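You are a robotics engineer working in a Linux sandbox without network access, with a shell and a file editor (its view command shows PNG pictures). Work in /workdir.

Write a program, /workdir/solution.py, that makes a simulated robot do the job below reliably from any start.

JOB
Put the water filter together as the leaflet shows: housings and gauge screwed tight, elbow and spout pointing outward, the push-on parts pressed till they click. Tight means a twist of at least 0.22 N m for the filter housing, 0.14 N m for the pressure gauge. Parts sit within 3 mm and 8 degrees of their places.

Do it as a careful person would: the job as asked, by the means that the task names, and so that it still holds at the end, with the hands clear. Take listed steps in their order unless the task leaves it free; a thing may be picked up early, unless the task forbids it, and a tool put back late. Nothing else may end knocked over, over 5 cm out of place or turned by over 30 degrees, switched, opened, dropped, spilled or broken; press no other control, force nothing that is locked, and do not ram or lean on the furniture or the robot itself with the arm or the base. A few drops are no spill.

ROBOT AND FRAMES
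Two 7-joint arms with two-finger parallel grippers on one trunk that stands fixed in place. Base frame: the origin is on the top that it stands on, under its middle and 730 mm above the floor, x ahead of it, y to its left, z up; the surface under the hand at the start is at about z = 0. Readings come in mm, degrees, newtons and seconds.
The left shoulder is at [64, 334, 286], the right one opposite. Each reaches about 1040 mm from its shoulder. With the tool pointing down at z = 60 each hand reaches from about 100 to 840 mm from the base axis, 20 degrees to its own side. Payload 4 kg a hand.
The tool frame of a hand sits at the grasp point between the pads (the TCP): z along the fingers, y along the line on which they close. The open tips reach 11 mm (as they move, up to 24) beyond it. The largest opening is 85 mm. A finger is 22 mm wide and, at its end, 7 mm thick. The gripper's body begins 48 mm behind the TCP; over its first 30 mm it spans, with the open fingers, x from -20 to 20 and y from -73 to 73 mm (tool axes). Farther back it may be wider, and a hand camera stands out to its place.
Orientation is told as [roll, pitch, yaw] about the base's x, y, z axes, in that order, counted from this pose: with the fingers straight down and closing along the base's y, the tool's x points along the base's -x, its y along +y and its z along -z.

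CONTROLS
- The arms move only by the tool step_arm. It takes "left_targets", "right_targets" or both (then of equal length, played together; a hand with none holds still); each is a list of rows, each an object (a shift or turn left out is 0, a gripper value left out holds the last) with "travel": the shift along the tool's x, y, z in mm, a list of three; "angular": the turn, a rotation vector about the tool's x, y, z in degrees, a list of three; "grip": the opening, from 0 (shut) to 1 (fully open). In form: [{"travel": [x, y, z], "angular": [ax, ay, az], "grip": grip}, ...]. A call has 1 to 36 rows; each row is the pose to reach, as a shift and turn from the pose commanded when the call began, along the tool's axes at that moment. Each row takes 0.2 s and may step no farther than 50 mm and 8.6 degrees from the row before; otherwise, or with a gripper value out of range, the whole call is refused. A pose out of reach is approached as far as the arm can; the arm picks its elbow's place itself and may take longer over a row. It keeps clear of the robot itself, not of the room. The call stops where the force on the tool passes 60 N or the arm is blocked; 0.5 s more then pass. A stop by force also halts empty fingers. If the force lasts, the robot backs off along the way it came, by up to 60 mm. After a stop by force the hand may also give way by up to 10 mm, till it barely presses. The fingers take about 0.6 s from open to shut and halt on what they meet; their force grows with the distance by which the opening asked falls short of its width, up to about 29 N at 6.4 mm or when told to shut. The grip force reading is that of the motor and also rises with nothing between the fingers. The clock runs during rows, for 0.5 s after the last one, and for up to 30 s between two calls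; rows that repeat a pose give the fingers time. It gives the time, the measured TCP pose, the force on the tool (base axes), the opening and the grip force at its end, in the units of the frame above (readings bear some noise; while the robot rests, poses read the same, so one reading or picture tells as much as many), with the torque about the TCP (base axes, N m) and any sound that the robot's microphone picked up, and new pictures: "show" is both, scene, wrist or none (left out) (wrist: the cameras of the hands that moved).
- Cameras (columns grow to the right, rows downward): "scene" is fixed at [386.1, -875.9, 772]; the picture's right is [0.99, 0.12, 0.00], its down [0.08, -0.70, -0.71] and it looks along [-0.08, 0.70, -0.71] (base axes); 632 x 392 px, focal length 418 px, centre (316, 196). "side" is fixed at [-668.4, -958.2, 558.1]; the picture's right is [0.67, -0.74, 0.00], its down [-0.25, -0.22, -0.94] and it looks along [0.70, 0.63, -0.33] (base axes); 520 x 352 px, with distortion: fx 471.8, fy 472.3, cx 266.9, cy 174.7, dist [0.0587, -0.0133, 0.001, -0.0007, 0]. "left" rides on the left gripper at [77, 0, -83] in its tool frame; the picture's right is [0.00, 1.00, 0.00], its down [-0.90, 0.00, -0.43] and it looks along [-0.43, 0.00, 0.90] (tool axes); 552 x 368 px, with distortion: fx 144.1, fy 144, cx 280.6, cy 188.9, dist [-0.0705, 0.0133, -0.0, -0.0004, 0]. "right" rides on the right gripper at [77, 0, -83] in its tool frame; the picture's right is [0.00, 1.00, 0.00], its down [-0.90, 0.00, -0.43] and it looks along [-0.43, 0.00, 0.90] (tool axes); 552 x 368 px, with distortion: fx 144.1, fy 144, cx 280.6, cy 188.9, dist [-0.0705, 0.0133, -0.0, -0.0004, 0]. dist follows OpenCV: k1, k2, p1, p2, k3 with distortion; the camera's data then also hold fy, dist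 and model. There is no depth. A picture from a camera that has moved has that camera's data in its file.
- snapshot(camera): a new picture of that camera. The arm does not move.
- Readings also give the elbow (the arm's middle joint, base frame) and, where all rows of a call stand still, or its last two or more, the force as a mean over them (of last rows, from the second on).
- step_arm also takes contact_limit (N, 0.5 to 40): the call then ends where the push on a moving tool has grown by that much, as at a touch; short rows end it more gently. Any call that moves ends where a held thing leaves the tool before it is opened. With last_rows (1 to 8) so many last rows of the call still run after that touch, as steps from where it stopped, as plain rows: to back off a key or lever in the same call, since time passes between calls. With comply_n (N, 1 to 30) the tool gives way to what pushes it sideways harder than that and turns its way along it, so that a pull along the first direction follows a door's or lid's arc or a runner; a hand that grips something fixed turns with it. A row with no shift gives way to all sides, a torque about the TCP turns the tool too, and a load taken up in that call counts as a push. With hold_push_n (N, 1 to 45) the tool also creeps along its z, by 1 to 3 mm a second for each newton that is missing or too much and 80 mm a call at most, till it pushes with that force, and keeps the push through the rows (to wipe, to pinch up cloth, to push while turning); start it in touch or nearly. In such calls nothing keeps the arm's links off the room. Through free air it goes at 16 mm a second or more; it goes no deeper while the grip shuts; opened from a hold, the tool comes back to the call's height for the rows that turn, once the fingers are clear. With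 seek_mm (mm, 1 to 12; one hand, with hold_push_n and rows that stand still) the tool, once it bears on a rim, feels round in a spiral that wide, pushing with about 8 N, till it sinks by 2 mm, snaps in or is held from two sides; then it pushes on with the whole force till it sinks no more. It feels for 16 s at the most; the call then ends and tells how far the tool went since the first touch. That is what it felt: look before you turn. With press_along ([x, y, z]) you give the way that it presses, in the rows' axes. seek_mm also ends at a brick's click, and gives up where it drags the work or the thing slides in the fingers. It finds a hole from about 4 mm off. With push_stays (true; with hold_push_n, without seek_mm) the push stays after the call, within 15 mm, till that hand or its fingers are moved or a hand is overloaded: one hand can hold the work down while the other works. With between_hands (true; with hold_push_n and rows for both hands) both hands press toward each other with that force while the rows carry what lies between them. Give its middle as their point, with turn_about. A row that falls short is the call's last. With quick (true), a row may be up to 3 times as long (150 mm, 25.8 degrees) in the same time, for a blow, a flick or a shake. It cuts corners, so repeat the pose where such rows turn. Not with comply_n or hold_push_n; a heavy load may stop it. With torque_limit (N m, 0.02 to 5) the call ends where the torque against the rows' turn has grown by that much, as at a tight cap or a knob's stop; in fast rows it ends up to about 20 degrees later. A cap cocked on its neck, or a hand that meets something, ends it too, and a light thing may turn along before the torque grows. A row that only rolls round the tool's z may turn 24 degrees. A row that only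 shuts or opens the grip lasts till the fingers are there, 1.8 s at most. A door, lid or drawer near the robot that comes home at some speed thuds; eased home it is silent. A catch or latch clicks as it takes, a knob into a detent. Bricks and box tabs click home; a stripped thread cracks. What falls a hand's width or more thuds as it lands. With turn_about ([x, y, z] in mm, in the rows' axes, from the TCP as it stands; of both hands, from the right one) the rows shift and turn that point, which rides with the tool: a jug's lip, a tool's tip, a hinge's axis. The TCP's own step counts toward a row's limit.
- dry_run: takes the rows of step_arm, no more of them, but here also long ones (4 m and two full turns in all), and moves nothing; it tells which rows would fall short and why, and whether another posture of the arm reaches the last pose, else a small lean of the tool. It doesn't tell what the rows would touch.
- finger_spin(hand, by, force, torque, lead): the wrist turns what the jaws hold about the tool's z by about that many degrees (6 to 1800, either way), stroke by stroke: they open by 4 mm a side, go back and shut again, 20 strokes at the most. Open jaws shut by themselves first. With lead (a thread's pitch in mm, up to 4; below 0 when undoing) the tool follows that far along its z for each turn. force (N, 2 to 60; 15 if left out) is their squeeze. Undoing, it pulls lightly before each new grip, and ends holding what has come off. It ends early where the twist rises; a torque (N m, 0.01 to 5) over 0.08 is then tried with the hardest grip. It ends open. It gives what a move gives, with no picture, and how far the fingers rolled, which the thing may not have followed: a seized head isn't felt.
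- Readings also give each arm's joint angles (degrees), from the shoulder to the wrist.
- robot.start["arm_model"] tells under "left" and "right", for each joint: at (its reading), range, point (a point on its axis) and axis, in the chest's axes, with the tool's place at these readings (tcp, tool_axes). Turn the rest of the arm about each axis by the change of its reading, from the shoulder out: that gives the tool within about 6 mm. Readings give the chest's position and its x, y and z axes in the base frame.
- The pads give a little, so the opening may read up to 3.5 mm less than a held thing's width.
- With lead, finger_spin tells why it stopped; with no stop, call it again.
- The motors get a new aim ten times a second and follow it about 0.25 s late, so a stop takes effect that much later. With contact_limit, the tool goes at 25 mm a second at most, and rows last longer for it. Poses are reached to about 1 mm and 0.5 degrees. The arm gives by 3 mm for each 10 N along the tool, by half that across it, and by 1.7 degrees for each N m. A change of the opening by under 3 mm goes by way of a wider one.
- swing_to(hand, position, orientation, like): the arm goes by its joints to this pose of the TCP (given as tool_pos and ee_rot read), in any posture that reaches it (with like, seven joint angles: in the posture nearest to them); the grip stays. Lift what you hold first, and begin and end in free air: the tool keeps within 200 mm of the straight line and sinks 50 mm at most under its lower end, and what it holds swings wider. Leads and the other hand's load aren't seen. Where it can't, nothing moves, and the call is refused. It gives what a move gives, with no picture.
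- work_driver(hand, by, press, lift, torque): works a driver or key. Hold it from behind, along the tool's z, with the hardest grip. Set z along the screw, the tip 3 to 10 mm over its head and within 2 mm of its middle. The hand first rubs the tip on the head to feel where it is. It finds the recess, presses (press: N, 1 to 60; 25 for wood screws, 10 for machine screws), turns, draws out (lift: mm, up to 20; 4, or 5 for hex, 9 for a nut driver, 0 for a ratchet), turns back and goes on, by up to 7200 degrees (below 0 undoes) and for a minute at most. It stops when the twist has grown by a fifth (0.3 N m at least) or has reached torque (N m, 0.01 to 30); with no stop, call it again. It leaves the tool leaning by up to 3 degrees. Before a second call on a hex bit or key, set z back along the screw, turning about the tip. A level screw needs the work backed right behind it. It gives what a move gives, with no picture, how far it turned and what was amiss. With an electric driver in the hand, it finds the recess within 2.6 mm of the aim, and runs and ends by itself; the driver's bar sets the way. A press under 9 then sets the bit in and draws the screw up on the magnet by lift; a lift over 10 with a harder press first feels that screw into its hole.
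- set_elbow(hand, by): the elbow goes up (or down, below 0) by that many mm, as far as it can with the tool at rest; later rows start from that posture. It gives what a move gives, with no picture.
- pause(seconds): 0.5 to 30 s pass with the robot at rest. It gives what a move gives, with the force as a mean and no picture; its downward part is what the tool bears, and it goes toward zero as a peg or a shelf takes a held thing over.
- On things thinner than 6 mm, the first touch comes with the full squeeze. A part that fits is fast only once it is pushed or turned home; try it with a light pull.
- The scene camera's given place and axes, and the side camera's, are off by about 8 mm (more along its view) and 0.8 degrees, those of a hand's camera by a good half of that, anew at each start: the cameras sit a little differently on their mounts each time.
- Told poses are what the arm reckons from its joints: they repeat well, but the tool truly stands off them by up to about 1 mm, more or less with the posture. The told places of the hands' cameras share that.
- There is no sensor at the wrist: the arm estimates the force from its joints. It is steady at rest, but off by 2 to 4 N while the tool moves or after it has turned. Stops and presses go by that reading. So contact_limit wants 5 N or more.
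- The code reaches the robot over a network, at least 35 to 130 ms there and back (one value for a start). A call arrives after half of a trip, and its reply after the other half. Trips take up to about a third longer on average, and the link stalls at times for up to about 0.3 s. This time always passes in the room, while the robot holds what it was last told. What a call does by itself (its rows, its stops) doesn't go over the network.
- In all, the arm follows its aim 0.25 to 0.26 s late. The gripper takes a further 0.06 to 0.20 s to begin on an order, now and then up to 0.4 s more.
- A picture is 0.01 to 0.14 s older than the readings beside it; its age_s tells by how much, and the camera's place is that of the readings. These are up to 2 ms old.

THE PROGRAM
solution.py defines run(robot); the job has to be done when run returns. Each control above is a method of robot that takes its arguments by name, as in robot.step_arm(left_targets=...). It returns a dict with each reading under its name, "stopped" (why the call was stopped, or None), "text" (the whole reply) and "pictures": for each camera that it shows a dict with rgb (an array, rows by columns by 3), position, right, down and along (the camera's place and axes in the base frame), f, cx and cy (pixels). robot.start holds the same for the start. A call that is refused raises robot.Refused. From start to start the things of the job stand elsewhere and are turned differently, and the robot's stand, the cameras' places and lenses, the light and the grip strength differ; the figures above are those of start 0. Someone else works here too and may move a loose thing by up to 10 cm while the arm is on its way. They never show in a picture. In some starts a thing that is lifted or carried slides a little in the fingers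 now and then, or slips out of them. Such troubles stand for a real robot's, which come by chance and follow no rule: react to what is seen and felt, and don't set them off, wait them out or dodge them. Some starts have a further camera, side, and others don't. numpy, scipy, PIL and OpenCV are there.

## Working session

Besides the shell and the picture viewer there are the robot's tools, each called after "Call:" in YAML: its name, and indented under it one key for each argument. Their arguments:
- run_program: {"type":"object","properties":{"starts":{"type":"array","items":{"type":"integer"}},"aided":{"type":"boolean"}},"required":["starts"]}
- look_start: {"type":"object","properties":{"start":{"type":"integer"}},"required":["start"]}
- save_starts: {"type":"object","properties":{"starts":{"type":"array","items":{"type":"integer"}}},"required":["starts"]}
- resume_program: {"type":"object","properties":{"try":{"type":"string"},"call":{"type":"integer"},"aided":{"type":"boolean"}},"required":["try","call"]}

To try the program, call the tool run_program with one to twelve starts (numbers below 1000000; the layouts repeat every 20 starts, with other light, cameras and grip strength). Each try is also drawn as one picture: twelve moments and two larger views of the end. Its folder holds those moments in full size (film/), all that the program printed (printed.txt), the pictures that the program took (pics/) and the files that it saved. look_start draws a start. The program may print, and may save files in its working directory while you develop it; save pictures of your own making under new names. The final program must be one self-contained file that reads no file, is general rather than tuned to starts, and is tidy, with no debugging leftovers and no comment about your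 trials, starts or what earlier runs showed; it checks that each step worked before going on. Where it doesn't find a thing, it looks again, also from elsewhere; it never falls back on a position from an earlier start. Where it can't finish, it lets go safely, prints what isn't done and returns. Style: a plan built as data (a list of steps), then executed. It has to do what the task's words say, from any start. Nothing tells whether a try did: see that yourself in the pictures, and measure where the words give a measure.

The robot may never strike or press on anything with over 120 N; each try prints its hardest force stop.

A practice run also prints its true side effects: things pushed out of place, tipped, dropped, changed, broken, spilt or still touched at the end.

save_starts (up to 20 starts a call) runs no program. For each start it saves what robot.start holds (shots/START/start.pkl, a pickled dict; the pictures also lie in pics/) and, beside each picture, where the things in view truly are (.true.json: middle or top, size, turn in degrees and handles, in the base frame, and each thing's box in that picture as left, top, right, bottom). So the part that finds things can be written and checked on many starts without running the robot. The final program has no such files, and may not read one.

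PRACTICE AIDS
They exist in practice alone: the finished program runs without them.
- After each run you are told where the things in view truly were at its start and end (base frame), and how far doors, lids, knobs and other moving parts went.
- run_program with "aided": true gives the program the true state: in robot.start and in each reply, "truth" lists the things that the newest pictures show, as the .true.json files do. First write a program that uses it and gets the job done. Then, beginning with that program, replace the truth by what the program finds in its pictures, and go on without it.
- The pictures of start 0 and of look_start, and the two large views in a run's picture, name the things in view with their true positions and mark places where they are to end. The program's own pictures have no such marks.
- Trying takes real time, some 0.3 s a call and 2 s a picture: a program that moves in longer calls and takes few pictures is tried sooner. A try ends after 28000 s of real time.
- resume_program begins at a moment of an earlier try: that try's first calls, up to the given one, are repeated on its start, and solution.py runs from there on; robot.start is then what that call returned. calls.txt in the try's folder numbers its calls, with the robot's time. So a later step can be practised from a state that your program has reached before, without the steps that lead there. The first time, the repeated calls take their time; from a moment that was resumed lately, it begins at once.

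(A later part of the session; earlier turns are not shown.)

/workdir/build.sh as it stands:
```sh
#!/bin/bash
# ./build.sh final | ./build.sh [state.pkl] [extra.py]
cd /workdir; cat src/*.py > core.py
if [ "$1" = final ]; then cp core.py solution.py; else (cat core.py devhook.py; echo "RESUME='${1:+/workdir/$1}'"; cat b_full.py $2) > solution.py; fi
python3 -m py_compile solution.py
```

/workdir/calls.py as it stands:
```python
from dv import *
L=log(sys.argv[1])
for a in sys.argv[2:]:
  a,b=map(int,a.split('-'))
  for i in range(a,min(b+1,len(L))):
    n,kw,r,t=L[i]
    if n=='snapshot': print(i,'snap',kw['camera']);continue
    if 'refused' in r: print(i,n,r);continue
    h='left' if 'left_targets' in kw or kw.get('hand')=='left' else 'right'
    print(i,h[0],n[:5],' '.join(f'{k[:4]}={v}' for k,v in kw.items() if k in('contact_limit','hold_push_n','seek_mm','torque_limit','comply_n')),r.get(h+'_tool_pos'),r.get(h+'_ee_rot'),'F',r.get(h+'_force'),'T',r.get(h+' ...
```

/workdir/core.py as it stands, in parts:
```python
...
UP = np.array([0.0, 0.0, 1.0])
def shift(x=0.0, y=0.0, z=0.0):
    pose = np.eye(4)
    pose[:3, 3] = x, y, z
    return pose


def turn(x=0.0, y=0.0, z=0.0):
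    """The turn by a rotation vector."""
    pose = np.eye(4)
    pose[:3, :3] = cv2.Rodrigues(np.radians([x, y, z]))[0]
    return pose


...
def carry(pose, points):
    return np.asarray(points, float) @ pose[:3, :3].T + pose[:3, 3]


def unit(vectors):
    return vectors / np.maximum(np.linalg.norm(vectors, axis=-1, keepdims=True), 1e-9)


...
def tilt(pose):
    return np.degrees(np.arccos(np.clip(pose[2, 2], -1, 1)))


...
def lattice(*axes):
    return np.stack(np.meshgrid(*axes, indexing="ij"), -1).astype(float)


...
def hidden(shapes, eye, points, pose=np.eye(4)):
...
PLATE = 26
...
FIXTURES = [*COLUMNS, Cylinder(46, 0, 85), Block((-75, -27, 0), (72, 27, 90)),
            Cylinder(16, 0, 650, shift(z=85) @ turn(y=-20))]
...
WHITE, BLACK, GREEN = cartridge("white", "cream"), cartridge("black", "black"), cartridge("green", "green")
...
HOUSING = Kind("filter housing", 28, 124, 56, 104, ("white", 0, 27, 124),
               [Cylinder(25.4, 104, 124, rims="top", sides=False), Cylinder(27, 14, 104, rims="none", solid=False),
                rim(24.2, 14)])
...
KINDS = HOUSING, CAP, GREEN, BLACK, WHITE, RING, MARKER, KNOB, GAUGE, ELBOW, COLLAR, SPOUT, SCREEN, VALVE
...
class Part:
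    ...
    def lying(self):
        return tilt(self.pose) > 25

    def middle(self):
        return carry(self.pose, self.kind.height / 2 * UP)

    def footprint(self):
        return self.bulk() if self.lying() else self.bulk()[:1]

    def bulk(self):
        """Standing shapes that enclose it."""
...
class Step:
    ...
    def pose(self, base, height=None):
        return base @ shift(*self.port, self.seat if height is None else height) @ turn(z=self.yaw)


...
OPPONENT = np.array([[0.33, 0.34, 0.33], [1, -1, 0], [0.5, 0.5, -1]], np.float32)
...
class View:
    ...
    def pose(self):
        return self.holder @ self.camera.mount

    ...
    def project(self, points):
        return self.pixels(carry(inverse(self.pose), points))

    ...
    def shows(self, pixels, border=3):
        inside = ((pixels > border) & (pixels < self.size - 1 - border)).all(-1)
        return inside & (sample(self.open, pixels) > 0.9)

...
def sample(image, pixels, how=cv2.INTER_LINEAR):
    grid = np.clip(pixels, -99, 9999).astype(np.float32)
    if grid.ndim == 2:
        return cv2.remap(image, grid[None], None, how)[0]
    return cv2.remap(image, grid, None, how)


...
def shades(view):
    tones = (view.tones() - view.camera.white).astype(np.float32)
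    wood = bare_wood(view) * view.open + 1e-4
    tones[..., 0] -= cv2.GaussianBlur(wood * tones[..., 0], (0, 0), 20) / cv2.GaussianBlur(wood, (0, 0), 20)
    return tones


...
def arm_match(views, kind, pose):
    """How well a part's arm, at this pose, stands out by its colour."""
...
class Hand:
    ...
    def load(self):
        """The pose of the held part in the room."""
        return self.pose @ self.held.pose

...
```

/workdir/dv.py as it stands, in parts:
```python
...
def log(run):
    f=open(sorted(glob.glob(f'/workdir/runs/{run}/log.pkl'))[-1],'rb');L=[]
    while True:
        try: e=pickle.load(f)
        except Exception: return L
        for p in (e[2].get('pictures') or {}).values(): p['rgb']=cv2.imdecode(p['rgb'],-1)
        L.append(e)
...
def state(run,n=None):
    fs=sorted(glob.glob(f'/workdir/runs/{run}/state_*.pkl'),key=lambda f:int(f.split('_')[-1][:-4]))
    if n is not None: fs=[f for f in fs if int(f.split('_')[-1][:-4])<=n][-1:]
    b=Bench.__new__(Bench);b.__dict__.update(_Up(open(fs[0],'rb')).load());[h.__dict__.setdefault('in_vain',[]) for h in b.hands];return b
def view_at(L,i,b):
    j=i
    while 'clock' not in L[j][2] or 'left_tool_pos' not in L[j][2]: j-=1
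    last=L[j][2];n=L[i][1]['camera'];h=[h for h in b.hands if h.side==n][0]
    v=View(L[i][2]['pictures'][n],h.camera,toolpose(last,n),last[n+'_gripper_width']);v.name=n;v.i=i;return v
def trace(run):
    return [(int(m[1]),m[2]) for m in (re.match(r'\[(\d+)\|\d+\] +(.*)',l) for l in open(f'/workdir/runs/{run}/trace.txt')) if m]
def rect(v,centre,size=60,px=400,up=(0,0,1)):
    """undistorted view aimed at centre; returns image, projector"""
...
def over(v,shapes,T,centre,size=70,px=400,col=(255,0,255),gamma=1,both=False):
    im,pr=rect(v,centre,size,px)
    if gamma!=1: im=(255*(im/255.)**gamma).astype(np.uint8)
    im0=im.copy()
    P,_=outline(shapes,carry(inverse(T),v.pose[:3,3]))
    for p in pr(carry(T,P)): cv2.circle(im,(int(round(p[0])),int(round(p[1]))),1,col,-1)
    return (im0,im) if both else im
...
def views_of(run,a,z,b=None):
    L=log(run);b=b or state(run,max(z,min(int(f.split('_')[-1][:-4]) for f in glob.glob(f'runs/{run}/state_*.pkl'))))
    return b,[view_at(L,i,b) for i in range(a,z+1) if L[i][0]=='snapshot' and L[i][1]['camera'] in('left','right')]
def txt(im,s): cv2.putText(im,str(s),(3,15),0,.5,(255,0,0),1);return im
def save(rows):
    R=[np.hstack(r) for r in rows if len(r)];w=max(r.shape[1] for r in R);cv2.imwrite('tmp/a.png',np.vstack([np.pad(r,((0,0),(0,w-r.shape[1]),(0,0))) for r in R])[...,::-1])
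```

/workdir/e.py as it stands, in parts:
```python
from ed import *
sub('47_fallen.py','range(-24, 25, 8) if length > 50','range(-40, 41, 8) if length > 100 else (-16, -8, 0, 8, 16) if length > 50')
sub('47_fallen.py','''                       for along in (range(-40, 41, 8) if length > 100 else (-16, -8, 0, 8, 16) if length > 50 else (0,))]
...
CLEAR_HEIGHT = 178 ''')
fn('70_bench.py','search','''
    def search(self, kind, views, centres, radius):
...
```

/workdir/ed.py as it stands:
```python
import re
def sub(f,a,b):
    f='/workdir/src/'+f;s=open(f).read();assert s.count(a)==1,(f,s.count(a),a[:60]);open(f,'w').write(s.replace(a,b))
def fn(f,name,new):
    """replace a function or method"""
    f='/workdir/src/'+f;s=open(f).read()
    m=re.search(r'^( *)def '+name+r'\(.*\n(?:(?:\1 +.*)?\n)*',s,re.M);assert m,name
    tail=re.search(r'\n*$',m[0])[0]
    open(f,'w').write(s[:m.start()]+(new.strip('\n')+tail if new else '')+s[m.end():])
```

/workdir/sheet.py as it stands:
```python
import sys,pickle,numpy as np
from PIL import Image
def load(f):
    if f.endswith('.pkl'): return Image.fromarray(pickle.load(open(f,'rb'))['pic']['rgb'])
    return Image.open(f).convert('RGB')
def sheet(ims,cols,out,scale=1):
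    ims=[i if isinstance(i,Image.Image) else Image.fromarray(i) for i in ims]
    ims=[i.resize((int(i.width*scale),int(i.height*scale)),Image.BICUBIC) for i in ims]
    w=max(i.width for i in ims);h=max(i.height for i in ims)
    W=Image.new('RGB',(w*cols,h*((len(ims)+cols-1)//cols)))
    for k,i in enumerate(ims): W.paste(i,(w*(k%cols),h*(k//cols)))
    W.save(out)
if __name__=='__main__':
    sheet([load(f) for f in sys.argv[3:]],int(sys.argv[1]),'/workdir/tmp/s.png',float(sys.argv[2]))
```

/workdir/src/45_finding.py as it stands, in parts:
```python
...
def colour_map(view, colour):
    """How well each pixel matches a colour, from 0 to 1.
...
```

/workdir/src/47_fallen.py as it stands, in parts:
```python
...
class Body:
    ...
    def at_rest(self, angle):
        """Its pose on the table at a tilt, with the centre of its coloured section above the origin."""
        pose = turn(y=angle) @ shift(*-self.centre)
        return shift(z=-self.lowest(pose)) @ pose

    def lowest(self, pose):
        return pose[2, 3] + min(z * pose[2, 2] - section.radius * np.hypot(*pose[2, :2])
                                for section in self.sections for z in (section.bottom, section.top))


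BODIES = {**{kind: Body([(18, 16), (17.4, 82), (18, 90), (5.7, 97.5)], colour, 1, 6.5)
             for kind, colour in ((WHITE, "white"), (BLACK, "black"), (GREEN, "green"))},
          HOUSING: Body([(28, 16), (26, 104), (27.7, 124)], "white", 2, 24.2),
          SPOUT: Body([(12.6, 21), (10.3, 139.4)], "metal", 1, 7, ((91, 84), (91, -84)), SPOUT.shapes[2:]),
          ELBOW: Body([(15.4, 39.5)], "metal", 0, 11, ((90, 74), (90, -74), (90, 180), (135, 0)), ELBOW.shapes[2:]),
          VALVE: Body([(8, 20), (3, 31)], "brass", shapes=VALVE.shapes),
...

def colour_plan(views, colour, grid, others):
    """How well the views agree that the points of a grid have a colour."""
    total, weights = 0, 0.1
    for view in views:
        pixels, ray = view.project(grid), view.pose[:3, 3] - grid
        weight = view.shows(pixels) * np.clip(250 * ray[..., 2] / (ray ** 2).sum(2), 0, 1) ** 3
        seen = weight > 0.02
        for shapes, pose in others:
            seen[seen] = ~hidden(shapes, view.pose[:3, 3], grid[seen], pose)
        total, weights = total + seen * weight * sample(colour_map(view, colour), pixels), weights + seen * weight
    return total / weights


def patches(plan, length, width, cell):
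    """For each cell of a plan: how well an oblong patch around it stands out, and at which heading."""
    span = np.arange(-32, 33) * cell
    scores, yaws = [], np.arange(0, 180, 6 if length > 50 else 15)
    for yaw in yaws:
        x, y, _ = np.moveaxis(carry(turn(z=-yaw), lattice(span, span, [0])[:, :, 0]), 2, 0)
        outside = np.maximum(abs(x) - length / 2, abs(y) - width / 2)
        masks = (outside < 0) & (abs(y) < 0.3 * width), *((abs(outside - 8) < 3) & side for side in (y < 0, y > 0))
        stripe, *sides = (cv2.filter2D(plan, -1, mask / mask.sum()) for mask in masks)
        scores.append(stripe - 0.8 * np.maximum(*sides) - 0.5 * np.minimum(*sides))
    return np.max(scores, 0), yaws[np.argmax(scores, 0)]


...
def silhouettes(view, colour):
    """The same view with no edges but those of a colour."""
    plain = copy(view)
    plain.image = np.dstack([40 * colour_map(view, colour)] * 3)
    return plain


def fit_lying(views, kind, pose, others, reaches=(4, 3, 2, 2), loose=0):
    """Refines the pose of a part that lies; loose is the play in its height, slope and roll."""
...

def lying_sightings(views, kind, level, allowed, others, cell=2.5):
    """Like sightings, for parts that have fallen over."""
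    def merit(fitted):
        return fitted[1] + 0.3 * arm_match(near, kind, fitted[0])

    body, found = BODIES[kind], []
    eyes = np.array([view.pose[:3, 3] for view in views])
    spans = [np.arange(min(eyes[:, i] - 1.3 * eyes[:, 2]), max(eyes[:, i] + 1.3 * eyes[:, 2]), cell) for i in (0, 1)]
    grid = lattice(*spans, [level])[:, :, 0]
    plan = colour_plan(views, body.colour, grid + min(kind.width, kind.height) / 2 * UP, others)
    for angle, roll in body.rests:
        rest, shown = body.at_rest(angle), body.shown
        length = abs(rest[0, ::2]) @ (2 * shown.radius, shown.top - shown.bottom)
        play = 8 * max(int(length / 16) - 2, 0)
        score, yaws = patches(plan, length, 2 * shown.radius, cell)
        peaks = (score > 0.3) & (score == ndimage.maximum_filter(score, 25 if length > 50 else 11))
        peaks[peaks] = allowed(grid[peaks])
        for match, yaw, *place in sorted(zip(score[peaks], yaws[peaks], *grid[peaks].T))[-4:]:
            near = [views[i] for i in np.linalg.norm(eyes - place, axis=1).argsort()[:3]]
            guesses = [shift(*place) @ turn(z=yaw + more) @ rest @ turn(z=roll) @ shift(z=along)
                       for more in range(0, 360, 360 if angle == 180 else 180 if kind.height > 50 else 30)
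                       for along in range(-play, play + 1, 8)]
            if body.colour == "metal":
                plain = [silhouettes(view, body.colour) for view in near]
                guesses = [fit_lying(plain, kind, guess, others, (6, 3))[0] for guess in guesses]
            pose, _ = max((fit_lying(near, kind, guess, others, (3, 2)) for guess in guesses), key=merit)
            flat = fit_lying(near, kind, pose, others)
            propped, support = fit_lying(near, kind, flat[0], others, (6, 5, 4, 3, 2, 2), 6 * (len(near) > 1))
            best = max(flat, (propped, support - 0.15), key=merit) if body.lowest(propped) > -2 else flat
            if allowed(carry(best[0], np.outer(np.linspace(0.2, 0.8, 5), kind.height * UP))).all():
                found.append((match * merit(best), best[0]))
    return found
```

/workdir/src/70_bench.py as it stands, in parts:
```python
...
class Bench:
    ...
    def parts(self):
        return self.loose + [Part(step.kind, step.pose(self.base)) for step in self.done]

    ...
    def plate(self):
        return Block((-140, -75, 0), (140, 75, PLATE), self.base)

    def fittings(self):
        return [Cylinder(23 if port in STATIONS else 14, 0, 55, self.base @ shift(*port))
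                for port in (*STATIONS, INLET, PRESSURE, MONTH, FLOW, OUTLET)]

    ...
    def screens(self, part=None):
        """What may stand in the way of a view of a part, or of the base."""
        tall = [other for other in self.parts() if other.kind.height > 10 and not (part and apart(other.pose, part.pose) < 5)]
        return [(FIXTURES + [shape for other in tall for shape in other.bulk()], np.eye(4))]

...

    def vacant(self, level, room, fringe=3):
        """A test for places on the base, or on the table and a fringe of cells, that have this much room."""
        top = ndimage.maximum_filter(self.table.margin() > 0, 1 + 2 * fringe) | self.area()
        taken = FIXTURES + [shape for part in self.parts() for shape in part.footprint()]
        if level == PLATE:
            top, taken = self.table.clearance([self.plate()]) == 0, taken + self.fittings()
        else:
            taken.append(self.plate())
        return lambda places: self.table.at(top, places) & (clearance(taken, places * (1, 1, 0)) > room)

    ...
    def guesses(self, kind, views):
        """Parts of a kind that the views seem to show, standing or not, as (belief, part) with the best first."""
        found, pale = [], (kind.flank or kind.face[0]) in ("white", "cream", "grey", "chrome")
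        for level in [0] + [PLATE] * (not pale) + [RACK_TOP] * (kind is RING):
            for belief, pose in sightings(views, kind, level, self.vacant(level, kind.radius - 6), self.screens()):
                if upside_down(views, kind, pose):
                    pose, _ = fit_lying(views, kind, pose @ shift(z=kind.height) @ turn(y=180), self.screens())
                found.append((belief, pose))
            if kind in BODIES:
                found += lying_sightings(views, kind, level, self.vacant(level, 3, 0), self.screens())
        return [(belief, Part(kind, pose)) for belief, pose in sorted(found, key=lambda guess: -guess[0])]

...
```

```bash
cd /workdir && cp -r src src_1430 && python3 - <<'EOF'
from ed import *
import re
for f in ('45_finding.py','47_fallen.py'):
    s=open('src/'+f).read().replace('"metal"','"other"');open('src/'+f,'w').write(s)
sub('45_finding.py','''"cord" is any thin dark line, and "other", which mirrors the room, is anything that is unlike the table's wood.''','''"cord" is any thin dark line, and "other" is anything that is unlike the table's wood.''')
sub('47_fallen.py','''((WHITE, "white"),''','''((WHITE, "other"),''')
sub('47_fallen.py','''(27.7, 124)], "white", 2, 24.2),''','''(27.7, 124)], "other", 1, 24.2),''')
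fn('47_fallen.py','colour_plan','''
def colour_plan(views, colour, grid, height, known):
    """How well the views agree that something new with a colour is at that height above the points of a grid."""
    total, weights = 0, 0.1
    for view in views:
        eye, points = view.pose[:3, 3], grid + height * UP
        pixels, ray = view.project(points), eye - points
        weight = view.shows(pixels) * np.clip(250 * ray[..., 2] / (ray ** 2).sum(2), 0, 1) ** 3
        seen = weight > 0.02
        ends = points - ray * height / ray[..., 2:] * (colour == "other")
        seen[seen] = ~hidden(known, eye, ends[seen])
        total, weights = total + seen * weight * sample(colour_map(view, colour), pixels), weights + seen * weight
    return total / weights
''')
sub('47_fallen.py','colour_plan(views, body.colour, grid + min(kind.width, kind.height) / 2 * UP, others)','colour_plan(views, body.colour, grid, min(kind.width, kind.height) / 2, known)')
sub('47_fallen.py','allowed, others, cell=2.5)','allowed, others, known, cell=2.5)')
sub('47_fallen.py','span = np.arange(-32, 33) * cell','span = np.arange(-34, 35) * cell')
sub('47_fallen.py','''length = abs(rest[0, ::2]) @ (2 * shown.radius, shown.top - shown.bottom)''','''length = abs(rest[0, ::2]) @ (2 * shown.radius, shown.top - shown.bottom) + 28 * (kind in (WHITE, HOUSING))''')
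sub('70_bench.py','''self.vacant(level, 3, 0), self.screens())''','''self.vacant(level, 3, 0), self.screens(), known)''')
sub('70_bench.py','''        for level in [0] + [PLATE] * (not pale)''','''        known = [*FIXTURES, self.plate(), *self.fittings(), *(shape for part in self.parts() for shape in part.bulk())]
        for level in [0] + [PLATE] * (not pale)''')
sub('47_fallen.py','np.linspace(0.2, 0.8, 5)','np.linspace(0.35, 0.65, 3)')
EOF
cat > ev.py <<'EOF'
from dv import *
C=pickle.load(open('tmp/cases.pkl','rb'))
def case(i):
    c=C[i];b=state(c['run'],c['n']);b.loose=[Part(KINDS[k],p) for k,p in c['loose']];V=c['V']
    for v in V: v.image=v.rgb.astype(np.float32)@OPPONENT.T
    return c,b,KINDS[c['k']],V
def fmt(G,c,n=3):
    t=c['t'] and np.array(c['t']['centre'])
    return ' '.join(('*%.2f(e%.0f t%.0f)'%(f,np.linalg.norm(p.middle()-t),tilt(p.pose)) if t is not None and np.linalg.norm(p.middle()-t)<40 else '%.2f%s'%(f,(*p.middle().round().astype(int).tolist(),round(tilt(p.pose))))) for f,p in G[:n] if f>0.1)
def one(i):
    c,b,k,V=case(i);t0=time.time()
    G=b.guesses(k,V[:1]);s=f"{i} {k.name.split()[-1]} | {fmt(G,c)}"
    at=np.array(c['t']['centre']) if c['t'] else G[0][1].middle() if G else None
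    close=[v for v in V[1:] if at is not None and np.linalg.norm((v.holder[:3,3]-at)[:2])<70][:3] or V[:4]
    G=b.guesses(k,close);s+=f" || {len(close)} {fmt(G,c)} [{time.time()-t0:.0f}s]"
    im=None
    if G:
        p=G[0][1];v=min(close,key=lambda v:np.linalg.norm(v.pose[:3,3]-p.middle()))
        im=txt(over(v,BODIES[k].shapes if p.lying() else k.shapes,p.pose,p.middle(),max(k.height*1.4,70),260),i)
    return s,im
if __name__=='__main__':
    from multiprocessing import Pool
    cv2.setNumThreads(1)
    R=Pool(2).map(one,[int(a) for a in sys.argv[1:]],1);ims=[im for s,im in R if im is not None]
    for s,_ in R: print(s)
    save([ims[j:j+6] for j in range(0,len(ims),6)])
EOF
./build.sh; export OMP_NUM_THREADS=1; time python3 ev.py 5 10 11 15 22 26 27 31 34 38 47 51 9 19 21 33 37 41 49
```

```text
5 housing | *0.45(e0 t90) || 3 *0.41(e0 t90) [7s]
10 housing | *0.38(e1 t90) 0.18(99, -268, 62, 0) || 3 *0.44(e1 t90) [6s]
11 housing | *0.50(e2 t90) 0.18(-114, -288, 28, 90) || 3 *0.47(e1 t90) [4s]
15 housing | *0.42(e1 t90) || 3 *0.37(e2 t90) [4s]
22 housing | *0.25(e0 t90) 0.15(351, 638, 28, 90) || 3 *0.42(e1 t90) 0.19(348, 638, 28, 90) 0.13(244, 660, 28, 90) [7s]
26 housing | *0.34(e1 t90) 0.13(81, -221, 62, 0) || 3 *0.38(e0 t90) [4s]
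27 housing | *0.48(e1 t90) 0.10(144, 52, 62, 0) || 1 *0.48(e1 t90) 0.10(144, 52, 62, 0) [4s]
31 housing | *0.45(e1 t90) || 1 *0.45(e1 t90) [4s]
34 housing | *0.50(e0 t90) || 3 *0.47(e0 t90) [5s]
38 housing | *0.40(e2 t90) || 3 *0.30(e2 t90) [5s]
47 housing | *0.45(e1 t90) || 3 *0.40(e0 t90) [5s]
51 housing | *0.34(e0 t90) || 3 *0.28(e0 t90) [6s]
9 cartridge | *0.31(e16 t90) *0.13(e16 t0) || 3 *0.42(e2 t69) [4s]
19 cartridge |  || 4  [5s]
21 cartridge |  || 4  [6s]
33 cartridge | *0.34(e2 t90) 0.12(63, 162, 49, 0) || 1 *0.64(e1 t90) [2s]
37 cartridge | *0.37(e1 t90) *0.13(e34 t0) || 3 *0.37(e1 t90) [5s]
41 cartridge | *0.44(e1 t90) 0.15(237, 403, 18, 90) 0.15(237, 402, 18, 90) || 4 *0.48(e0 t90) 0.15(500, 343, 18, 90) 0.12(233, 401, 18, 90) [8s]
49 cartridge | *0.23(e18 t90) 0.11(430, 717, 18, 90) || 3 *0.15(e12 t90) [6s]
real	0m51.283s
user	1m35.131s
sys	0m2.414s
```

View /workdir/tmp/a.png

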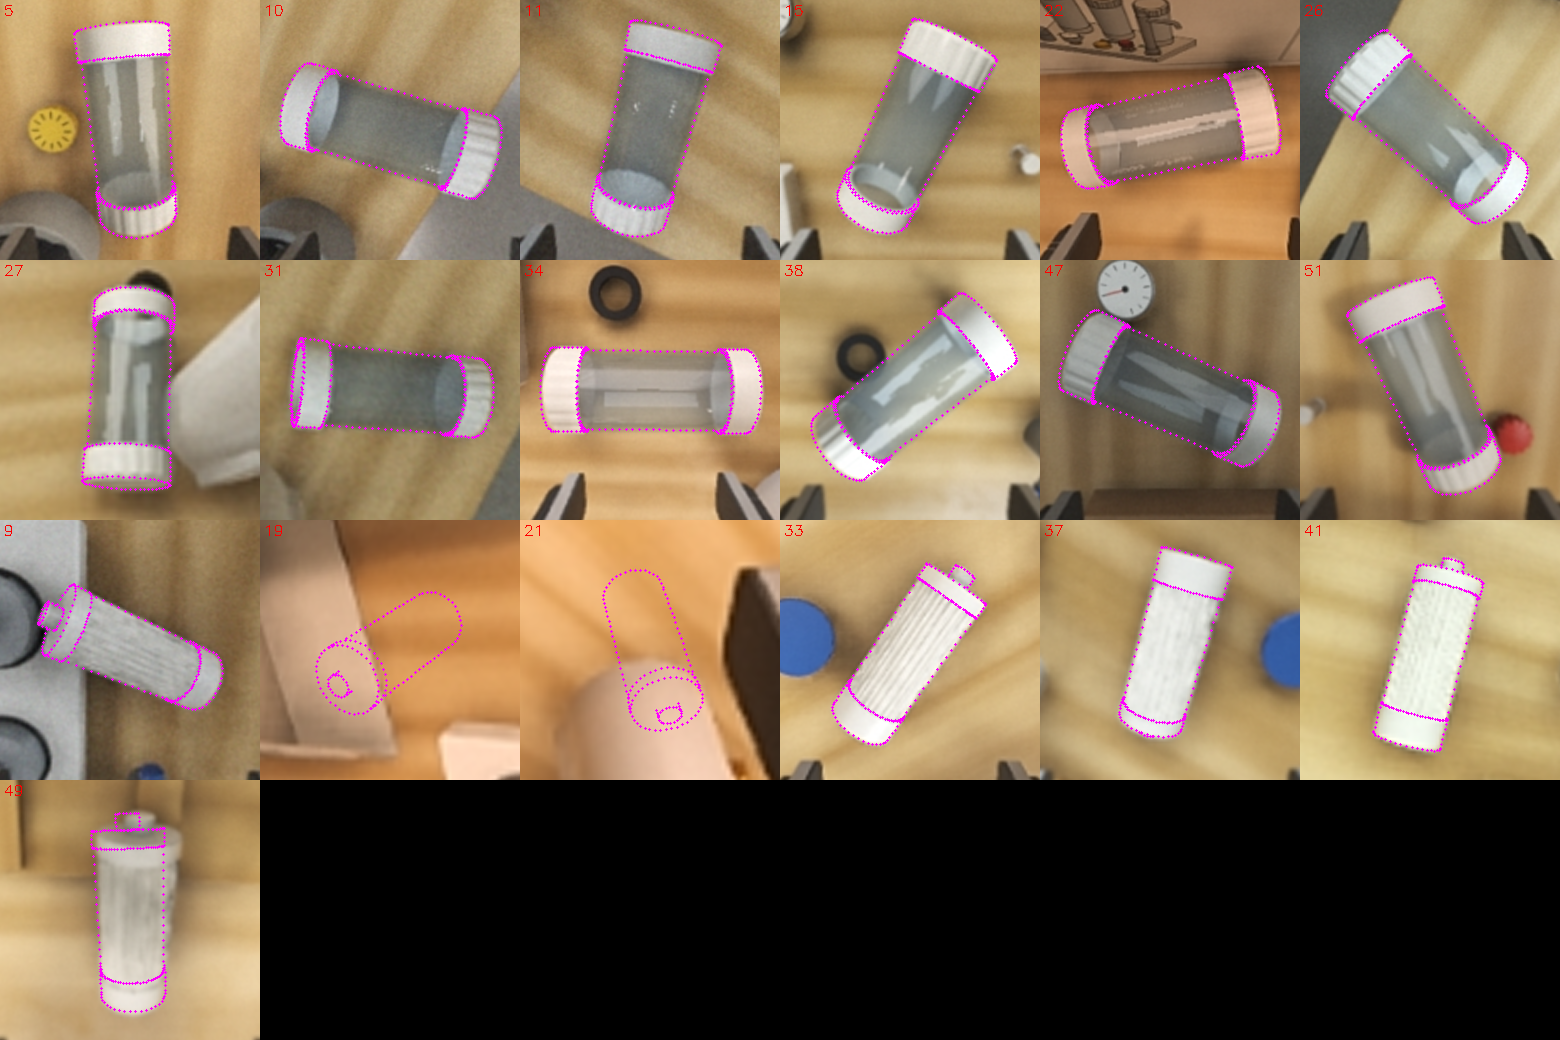

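```bash
cd /workdir && cat > t16.py <<'EOF'
from ev import *
import core
rows=[]
for i in (19,21):
    c,b,k,V=case(i);at=np.array(c['t']['centre'])
    v=min(V,key=lambda v:np.linalg.norm(v.pose[:3,3]-at)+1e3*(not v.shows(v.project(at[None]))[0]))
    print(i,v.i,v.camera.white,v.camera.wood,b.vacant(0,3,0)(at[None]),[(p.kind.name,p.pose[:2,3]) for p in b.loose if np.linalg.norm(p.middle()-at)<80])
    print(' tones',sample(shades(v),v.project(at[None])),sample(shades(v),v.project(at[None]+(50,50,-18))))
    print(fmt(b.guesses(k,[v]),c))
    rows.append([v.rgb,np.dstack([colour_map(v,BODIES[k].colour)*255]*3).astype(np.uint8)])
save(rows)
EOF
python3 t16.py
```

```text
19 246 [5.44 0.15 0.13] [-0.22  0.15  0.34] [ True] [('valve knob', array([342.32, 108.31]))]
 tones [[0.36 0.02 0.05]] [[0.51 0.01 0.02]]

21 424 [5.44 0.15 0.13] [-0.22  0.15  0.34] [ True] [('centering cap', array([393.43, 625.89])), ('centering cap', array([320.06, 658.21]))]
 tones [[-0.23 -0.52  0.41]] [[0.17 0.13 0.32]]
```

View /workdir/tmp/a.png

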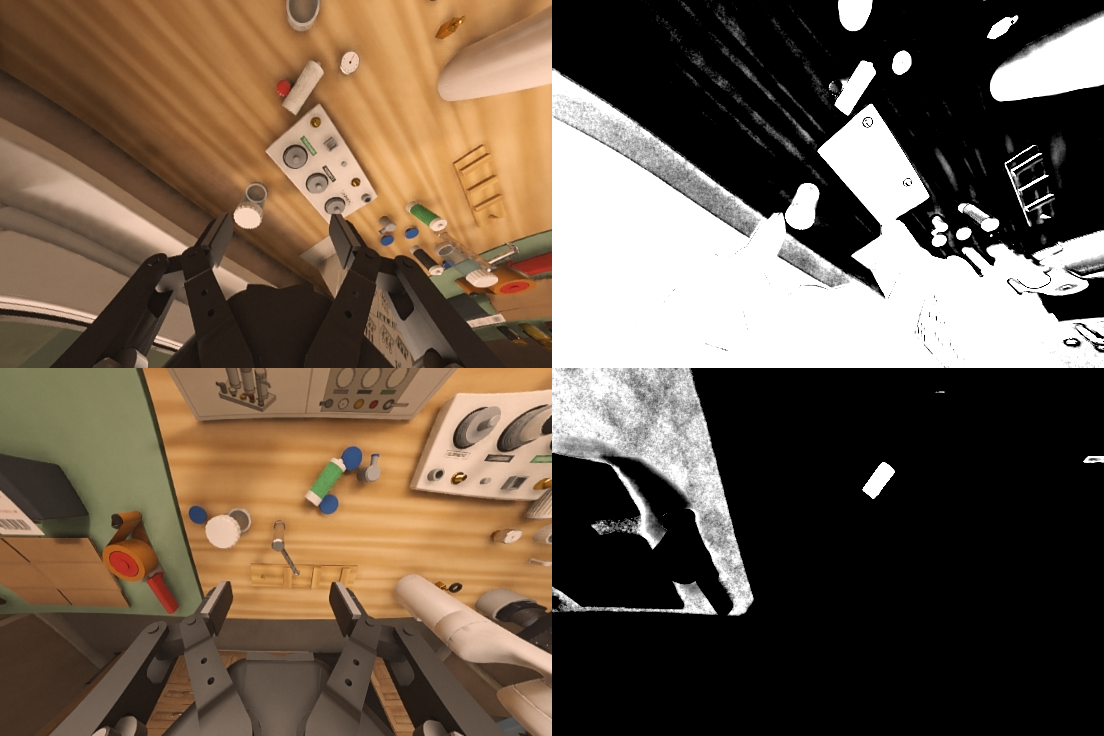

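```bash
cd /workdir && python3 - <<'EOF'
from ed import *
fn('47_fallen.py','lying_sightings','''
def contrast(view, kind, pose, known):
    """How much more the rim of a part's silhouette is unlike wood than the band around it is."""
    eye, middle = view.pose[:3, 3], Part(kind, pose).middle()
    across = unit(np.cross(middle - eye, view.pose[:3, 1]))
    span = np.arange(-1, 1, 0.02) * (max(kind.height / 2, kind.radius) + 22)
    points = middle + lattice(span, span) @ np.array([across, unit(np.cross(middle - eye, across))])
    ends = (eye + (points - eye) * (eye[2] + 1) / np.maximum(eye[2] - points[..., 2:], 1)).reshape(-1, 3)
    inside = hidden(BODIES[kind].shapes, eye, ends, pose).reshape(points.shape[:2])
    depth = ndimage.distance_transform_edt(inside) + ndimage.distance_transform_edt(~inside)
    pixels = view.project(points)
    band = (depth * (span[1] - span[0]) < 5) & view.shows(pixels) & ~hidden(known, eye, ends).reshape(inside.shape)
    unlike = sample(colour_map(view, "other"), pixels)
    return np.subtract(*[unlike[band & side].sum() / ((band & side).sum() + 5) for side in (inside, ~inside)])


def best_lie(views, kind, guesses, others, known):
    """The likeliest of some ways for a part to lie, flat or propped up on something, as (merit, pose)."""
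    def rated(fitted, doubt=0):
        pose, support = fitted
        outlined = np.mean([contrast(view, kind, pose, known) for view in views]) if bold else support
        return (support + outlined) / 2 + 0.3 * arm_match(views, kind, pose) - doubt, pose

    def first(rating):
        return rating[0]

    bold = BODIES[kind].colour == "other" or kind.height > 50
    plain = [silhouettes(view, "other") for view in views] if bold else views
    if bold:
        guesses = [fit_lying(plain, kind, guess, others, (6, 3))[0] for guess in guesses]
    _, pose = max((rated(fit_lying(views, kind, guess, others, (3, 2))) for guess in guesses), key=first)
    ratings = [rated(fit_lying(views, kind, pose, others))]
    for start in (pose, pose @ shift(z=kind.height) @ turn(x=180)) * (len(views) > 1):
        rough, _ = fit_lying(plain, kind, start, others, (10, 8, 6, 4), 8)
        propped = fit_lying(views, kind, rough, others, loose=4)
        if BODIES[kind].lowest(propped[0]) > -2:
            ratings.append(rated(propped, 0.12))
    return max(ratings, key=first)


def lying_sightings(views, kind, level, allowed, others, known, cell=2.5):
    """Like sightings, for parts that have fallen over; known are the shapes of all else that is on the table."""
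    body, found = BODIES[kind], []
    eyes = np.array([view.pose[:3, 3] for view in views])
    spans = [np.arange(min(eyes[:, i] - 1.3 * eyes[:, 2]), max(eyes[:, i] + 1.3 * eyes[:, 2]), cell) for i in (0, 1)]
    grid = lattice(*spans, [level])[:, :, 0]
    plan = colour_plan(views, body.colour, grid, min(kind.width, kind.height) / 2, known)
    for angle, roll in body.rests:
        rest, shown = body.at_rest(angle), body.shown
        length = abs(rest[0, ::2]) @ (2 * shown.radius, shown.top - shown.bottom) + 28 * (kind in (WHITE, HOUSING))
        play = 8 * min(max(int(length / 16) - 2, 0), 2 + 2 * bool(kind.arm))
        score, yaws = patches(plan, length, 2 * shown.radius, cell)
        peaks = (score > 0.3) & (score == ndimage.maximum_filter(score, 25 if length > 50 else 11))
        peaks[peaks] = allowed(grid[peaks])
        for match, yaw, *place in sorted(zip(score[peaks], yaws[peaks], *grid[peaks].T))[-4:]:
            near = [views[i] for i in np.linalg.norm(eyes - place, axis=1).argsort()[:3]]
            guesses = [shift(*place) @ turn(z=yaw + more) @ rest @ turn(z=roll) @ shift(z=along)
                       for more in range(0, 360, 360 if angle == 180 else 180 if kind.height > 50 else 30)
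                       for along in range(-play, play + 1, 8)]
            merit, pose = best_lie(near, kind, guesses, others, known)
            found.append((np.sqrt(match) * max(merit, 0) ** 1.5, pose))
    return found
''')
sub('70_bench.py','''    def vacant(self, level, room, fringe=3):
        """A test for places on the base, or on the table and a fringe of cells, that have this much room."""''','''    def vacant(self, kind, level, room, fringe=3):
        """A test for places on the base, or on the table and a fringe of cells, that have this much room.

        Far smaller parts don't count: they are not mistaken for that kind, and it may have pushed them aside.
        """''')
sub('70_bench.py','''taken = FIXTURES + [shape for part in self.parts() for shape in part.footprint()]''','''taken = FIXTURES + [shape for part in self.parts() for shape in part.footprint()
                            if 2 * max(part.kind.height, part.kind.width) > kind.height]''')
s=open('src/70_bench.py').read().replace('self.vacant(level','self.vacant(kind, level');open('src/70_bench.py','w').write(s)
EOF
sed -i 's/        im=txt(over(v,BODIES\[k\].shapes if p.lying() else k.shapes,/        im=txt(over(v,(BODIES[k].shapes if p.lying() else k.shapes)+[Cylinder(2,k.height+8,k.height+22)]*(k.height>50),/; s/max(k.height\*1.4,70),260/max(k.height*1.5,70),220/; s/j+6/j+7/; s/len(ims),6/len(ims),7/' ev.py
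./build.sh; export OMP_NUM_THREADS=1; time python3 ev.py 5 10 11 15 22 26 27 31 34 38 47 51 9 19 21 33 37 41 49 0 29
```

```text
5 housing | *0.45(e0 t90) || 3 *0.44(e0 t90) [9s]
10 housing | *0.37(e1 t90) 0.18(99, -268, 62, 0) || 3 *0.40(e1 t90) [7s]
11 housing | *0.43(e2 t90) 0.16(-114, -264, 28, 90) || 3 *0.49(e1 t90) [5s]
15 housing | *0.43(e1 t90) || 3 *0.43(e2 t90) [5s]
22 housing | *0.29(e0 t90) || 3 *0.45(e1 t90) [9s]
26 housing | *0.31(e1 t90) 0.13(81, -221, 62, 0) || 3 *0.36(e0 t90) [5s]
27 housing | *0.43(e1 t90) 0.10(144, 52, 62, 0) || 1 *0.43(e1 t90) 0.10(144, 52, 62, 0) [4s]
31 housing | *0.45(e1 t90) || 1 *0.45(e1 t90) [4s]
34 housing | *0.53(e0 t90) || 3 *0.52(e0 t90) [9s]
38 housing | *0.41(e2 t90) || 3 *0.37(e2 t90) [5s]
47 housing | *0.45(e1 t90) 0.11(361, 293, 62, 0) || 3 *0.45(e0 t90) [5s]
51 housing | *0.35(e0 t90) || 3 *0.31(e0 t90) [8s]
9 cartridge | *0.24(e16 t90) *0.13(e16 t0) 0.10(737, 135, 18, 90) || 3 *0.41(e2 t69) [5s]
19 cartridge | *0.41(e1 t90) *0.11(e34 t0) || 4 *0.44(e1 t90) [5s]
21 cartridge | *0.32(e0 t90) || 4 *0.37(e0 t90) [11s]
33 cartridge | *0.30(e2 t90) 0.12(63, 162, 49, 0) || 1 *0.61(e1 t90) [2s]
37 cartridge | *0.41(e1 t90) *0.13(e34 t0) || 3 *0.42(e1 t90) [8s]
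41 cartridge | *0.48(e1 t90) || 4 *0.32(e0 t90) 0.10(533, 324, 49, 0) [13s]
49 cartridge | *0.24(e12 t90) || 3 *0.26(e1 t74) [10s]
0 cartridge | *0.48(e1 t90) || 3 *0.52(e1 t90) [8s]
29 cartridge | *0.50(e2 t90) || 3 *0.53(e1 t90) [5s]
real	1m13.371s
user	2m19.451s
sys	0m2.733s
```

View /workdir/tmp/a.png

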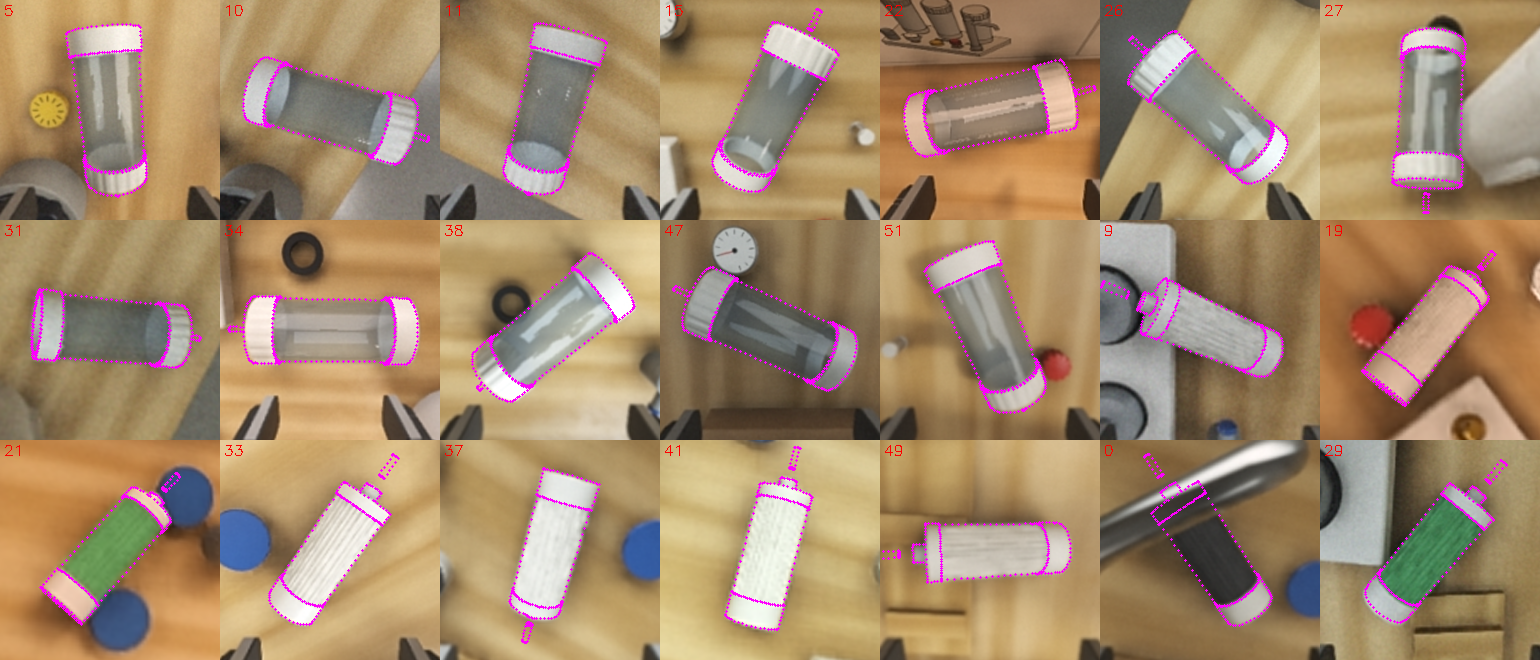

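```bash
cd /workdir && cat > tn.sh <<'EOF'
#!/bin/bash
# tn.sh RUN a b
awk -F'[][|]' "\$2>=$2 && \$2<=$3" runs/$1/trace.txt | grep -vE "${4:-guess|look |follow True|base True|stroke}" | sed -E "s/\|[0-9]+\]//; s/ +/ /g; s/\[ /[/g" | cut -c2-125
EOF
chmod +x tn.sh; ./tn.sh 034_start62 540 600; python3 calls.py 034_start62 562-569 | cut -c1-150; ./tn.sh 034_start48 612 690; python3 calls.py 034_start48 622-630 | cut -c1-150
```

```text
549 SEARCH filter housing 4 [('housing', -19, -165, 28, 90)]
549 STEP 11 filter housing real 2179
549 CHOOSE 11 filter housing (-19, -165, 28, 90) ('right', 'lean', 60, 'tw', 0, 'yaw', -170) via [260. -250. 0. 0.]
569 TROUBLE the filter housing is not in the fingers
573 SEARCH filter housing 1 [('housing', 86, -259, 28, 90)]
573 STEP 11 filter housing real 2290
573 CHOOSE 11 filter housing (86, -259, 28, 90) None via None
592 load [-0.3 -0.5 -0. 0. -0. -0. ] sup 0.70 0.72 [-0.7 0.5 0.4 0. 0.7 0. ]
596 stood ('collar', 321, -119, 4, 0)
596 ASIDE ('collar', 164, -297, 4, 0) True
596 CHOOSE 11 filter housing (86, -259, 28, 90) None via None
596 ROLL ('housing', 86, -259, 28, 90) False ('housing', 86, -259, 28, 90)
596 TROUBLE the filter housing is out of reach
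562 snap right
563 r step_  [-29.3, -161.4, 110.6] [11.7, 29.7, 172.8] F [0.2, 0.2, 1.1] T -0.02 w 72.3  
564 snap right
565 r step_  [-29.2, -161.9, 100.9] [11.2, 29.4, 172.6] F [1.5, -0.5, 0.1] T 0.08 w 72.3  
566 r step_ cont=10 [-29.4, -161.4, 38.8] [11.3, 29.5, 172.1] F [0.0, 0.4, 1.3] T -0.12 w 72.3  
567 r step_  [-29.5, -161.4, 39.0] [11.3, 29.5, 172.1] F [0.1, 0.7, 2.1] T -0.11 w 55.2  
568 r step_  [-29.2, -160.7, 251.5] [11.7, 29.4, 172.6] F [-1.3, -0.5, 0.0] T -0.12 w 0.0 thud row 5 (right hand): the held thing left the tool; the c
569 r step_  [-29.3, -160.7, 254.0] [11.7, 29.4, 172.6] F [-0.4, -0.2, 0.6] T -0.12 w 84.8  
630 TROUBLE the filter housing is not in the fingers
653 SEARCH filter housing 4 [('housing', 26, -162, 28, 90)]
653 STEP 11 filter housing real 2735
653 CHOOSE 11 filter housing (26, -162, 28, 90) ('right', 'lean', -55, 'tw', 0, 'yaw', -10) via [470. 10. 0. 0.]
671 load [1.6 0.1 0. 0. 0. -0. ] sup 0.28 0.36 [-3.7 0.1 -3.2 0. -5.4 0. ]
676 stood ('housing', 471, 11, 68, 0)
676 CHOOSE 11 filter housing (470, 10, 62, 0) ('left', 'lean', 0, 'tw', 0, 'yaw', -80) via None
684 LOST [('filter housing', array([470., 10., 0., 40.]))] sup 0.26 like 0.11
622 r swing  [-29.7, -140.4, 189.5] [-11.0, -24.7, 18.0] F [-0.5, -2.7, -1.9] T -0.26 w 64.0  
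623 snap right
624 r step_  [-28.8, -142.0, 111.3] [-11.1, -24.5, 16.8] F [-1.2, -0.7, -1.2] T -0.3 w 72.0  
625 snap right
626 r step_  [-27.1, -140.5, 101.8] [-11.0, -24.4, 16.8] F [-0.8, -2.7, -1.9] T -0.17 w 72.0  
627 r step_ cont=10 [-28.1, -140.9, 39.6] [-10.8, -24.8, 16.7] F [-0.5, 0.5, 0.4] T -0.1 w 72.0  
628 r step_  [-28.0, -140.8, 39.5] [-10.8, -24.8, 16.6] F [0.4, 0.8, 0.0] T -0.12 w 54.4  
629 r step_  [-29.1, -139.9, 247.5] [-10.2, -24.2, 16.8] F [0.3, 0.2, -0.6] T -0.05 w 0.0  row 5 (right hand): the held thing left the tool; the comma
630 r step_  [-29.1, -140.0, 249.7] [-10.1, -24.2, 16.8] F [-0.8, 0.5, -0.5] T -0.08 w 85.2  
```

```bash
cd /workdir && ./tn.sh 034_start63 333 400; echo; ./tn.sh 034_start50 925 975; python3 calls.py 034_start50 957-959 969-971| cut -c1-170; echo;  ./tn.sh 034_start46 1086 1281 | head -50
```

```text
333 DROP centering cap [335. 180.5 149.2] [-0. -3. 40.]
336 TROUBLE the centering cap is not in the fingers
352 SEARCH centering cap 4 [('cap', 334, 179, 8, 0)]
352 STEP 8 centering cap real 1455
352 CHOOSE 8 centering cap (334, 179, 8, 0) ('left', 'lean', 0, 'tw', 0, 'yaw', -30) via None
364 load [0.4 -0.6 0.3 -0. 2.2 -0. ] sup 0.66 0.96 [0.9 0.6 -0.2 0. -2.2 0. ]
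364 top [-0.1 0.3 0. ] sup 0.65
366 load [0. -0.2 -0. 0. -0. 0. ] sup 0.98 0.98 [-0.1 0.2 0.2 0. -0.1 0. ]
366 top [0.1 0.3 0. ] sup 0.72
369 press 7 [423.5 -189.6 131.7] -> [423.8 -189.8 131.4] 
369 on [423.8 -189.8 131.4] []
370 press 3 [423.8 -189.8 131.4] -> [423.6 -189.4 131.4] 
373 seated [0.1 -0.1 0.6 0. 0. 0. ] sup 0.90 0.91 []
376 STEP 9 filter housing real 1514
376 CHOOSE 9 filter housing (314, -408, 62, 0) ('right', 'lean', 0, 'tw', 0, 'yaw', -20) via None
391 load [-0. 0.5 0. -0. -0. 0. ] sup 0.70 0.71 [0.2 -0.4 -0.4 0. 0.1 0. ]
393 load [0.1 0.1 0. 0. -0. -0. ] sup 0.67 0.69 [0.3 -0.1 -0.4 0. 0.1 0. ]
396 press 7 [253.2 -170.6 40.6] -> [253.4 -170.4 40.6] 
396 on [253.4 -170.4 40.6] []

934 TROUBLE the valve knob is not in the fingers
952 SEARCH valve knob 5 [('knob', 270, -685, 14, 90)]
952 STEP 17 valve knob real 3513
952 CHOOSE 17 valve knob (270, -685, 14, 90) ('right', 'lean', -65, 'tw', 0, 'yaw', -350) via [340. 270. 0. 0.]
959 TROUBLE the right hand did not get where it was sent
963 STEP 17 valve knob real 3576
963 CHOOSE 17 valve knob (271, -686, 14, 90) ('right', 'lean', 46, 'tw', 0, 'yaw', -190) via [440. 20. 0. 0.]
971 TROUBLE the right hand did not get where it was sent
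975 STEP 17 valve knob real 3643
975 CHOOSE 17 valve knob (269, -684, 14, 90) ('right', 'lean', -65, 'tw', 0, 'yaw', -350) via [340. 270. 0. 0.]
957 snap right
958 r step_  [262.9, -675.6, 67.3] [-10.8, -24.8, -32.2] F [2.9, 3.7, -1.8] T -0.01 w 45.3  
959 r step_ cont=10 [262.6, -675.7, 50.4] [-11.0, -24.8, -32.2] F [-0.6, 0.1, 0.5] T -0.17 w 45.3  row 6 (right hand): the force on the tool changed by as much as was a
969 snap right
970 r step_  [255.9, -675.3, 63.3] [-13.9, 42.9, 132.1] F [-2.0, -4.1, 2.1] T 0.18 w 45.3  
971 r step_ cont=10 [254.3, -674.5, 52.3] [-13.6, 43.2, 132.2] F [-0.6, 2.9, 1.0] T -0.18 w 45.3  row 5 (right hand): the force on the tool changed by as much as was a

1086 TROUBLE the valve knob is not in the fingers
1092 SEARCH valve knob 2 [('knob', 88, -258, 14, 90)]
1092 STEP 17 valve knob real 4092
1092 CHOOSE 17 valve knob (88, -258, 14, 90) ('left', 'lean', 46, 'tw', 0, 'yaw', -180) via [470. 350. 0. 0.]
1106 load [6.3 0. -0.2 -0. -2.4 -0. ] sup 0.41 0.76 [5.8 -0.1 0. 0. 2.4 0. ]
1111 stood ('knob', 470, 350, 10, 1)
1111 CHOOSE 17 valve knob (470, 350, 9, 0) ('left', 'lean', -4, 'tw', 0, 'yaw', -330) via None
1114 follow False [-5.5 3.9 0. 0. ] sup 0.88 like 1.00
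1114 CHOOSE 17 valve knob (464, 354, 9, 0) ('left', 'lean', -4, 'tw', 0, 'yaw', -330) via None
1126 load [-0.3 -0.2 0. 0. 0. -0. ] sup 0.67 0.72 [0.3 0.2 -0.9 0. -1. 0. ]
1128 load [-0.1 -0.1 0. 0. 0. 0. ] sup 0.63 0.73 [0.9 0.2 -1.5 0. -0.7 0. ]
1241 peck 37 caught 57.1 found [1.4 -2.3] []
1241 TROUBLE the valve knob does not go on
1251 load [0.1 -0. 0. 0. 0. 0. ] sup 0.74 0.81 [1. 0.1 -1.3 0. -1.5 0. ]
1255 stood ('knob', 69, 650, 9, 0)
1256 STEP 17 valve knob real 4472
1256 CHOOSE 17 valve knob (70, 650, 9, 0) ('left', 'lean', -4, 'tw', 0, 'yaw', 0) via None
1270 load [-0.3 -0.2 0. -0. 0. -0. ] sup 0.73 0.74 [0.1 0.2 -0.8 0. 0.4 0. ]
1272 load [0. -0.1 0. -0. 0. -0. ] sup 0.70 0.72 [0.8 0.1 -1.3 0. -1.1 0. ]
1281 TROUBLE too many calls
```

```bash
cd /workdir && cat > t17.py <<'EOF'
from dv import *
L=log('034_start63');last=None
for i,e in enumerate(L[373:900],373):
    for t in e[2].get('truth') or []:
        if t['name']=='centering cap' and t['centre'][2]<130 and last is None: last=i;print('cap down',i,t['centre'])
def shot(s,i,at=None,size=120,px=260):
    run='034_start'+str(s);L=log(run);b=state(run,i)
    while L[i][0]!='snapshot': i-=1
    v=view_at(L,i,b);return txt(rect(v,np.array(at,float) if at is not None else carry(v.holder,(0,0,15)),size,px)[0],f'{s} {i}')
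if __name__=='__main__':
    r1=[shot(50,957,(270,-685,14),200),shot(50,969,(270,-685,14),120),shot(46,1092,(88,-258,14),80),shot(46,1106,None,70),shot(46,1126,None,70),shot(46,1128,None,70)]
    r2=[]
    for s in (63,58,48,50,72,69):
        T=trace('034_start'+str(s))
        j=[i for i,(n,t) in enumerate(T) if t.startswith('CHOOSE') and ', 90) (' in t and ('housing' in t or 'cartridge' in t)][-1]
        n,t=next((n,t) for n,t in T[j:] if t.startswith('load'));print(s,T[j][1][9:75],t[t.index('sup'):])
        r2.append(shot(s,n,None,150))
    save([r1,r2])
EOF
python3 t17.py
```

```text
cap down 540 [437.0, -116.0, 16.0]
63  filter housing (295, 211, 28, 90) ('left', 'lean', -55, 'tw', 0,  sup 0.33 0.56 [-0.3  1.  -1.2  0.   0.2  0. ]
58 green cartridge (216, 597, 18, 90) ('left', 'lean', -55, 'tw', 0,  sup 0.74 0.78 [-0.4  0.1 -0.2  0.   0.8  0. ]
48  filter housing (26, -162, 28, 90) ('right', 'lean', -55, 'tw', 0, sup 0.28 0.36 [-3.7  0.1 -3.2  0.  -5.4  0. ]
50 black cartridge (401, 399, 18, 90) ('left', 'lean', -55, 'tw', 0,  sup 0.65 0.59 [ 1.  -0.3  1.8  0.  -1.2  0. ]
72 black cartridge (422, 784, 18, 90) ('left', 'lean', -78, 'tw', 0,  sup 0.74 0.79 [0.1 0.4 0.6 0.  1.5 0. ]
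69 white cartridge (358, 411, 18, 90) ('right', 'lean', 60, 'tw', 0,  sup 0.47 0.89 [ 1.9  0.  -2.   0.   1.2  0. ]
```

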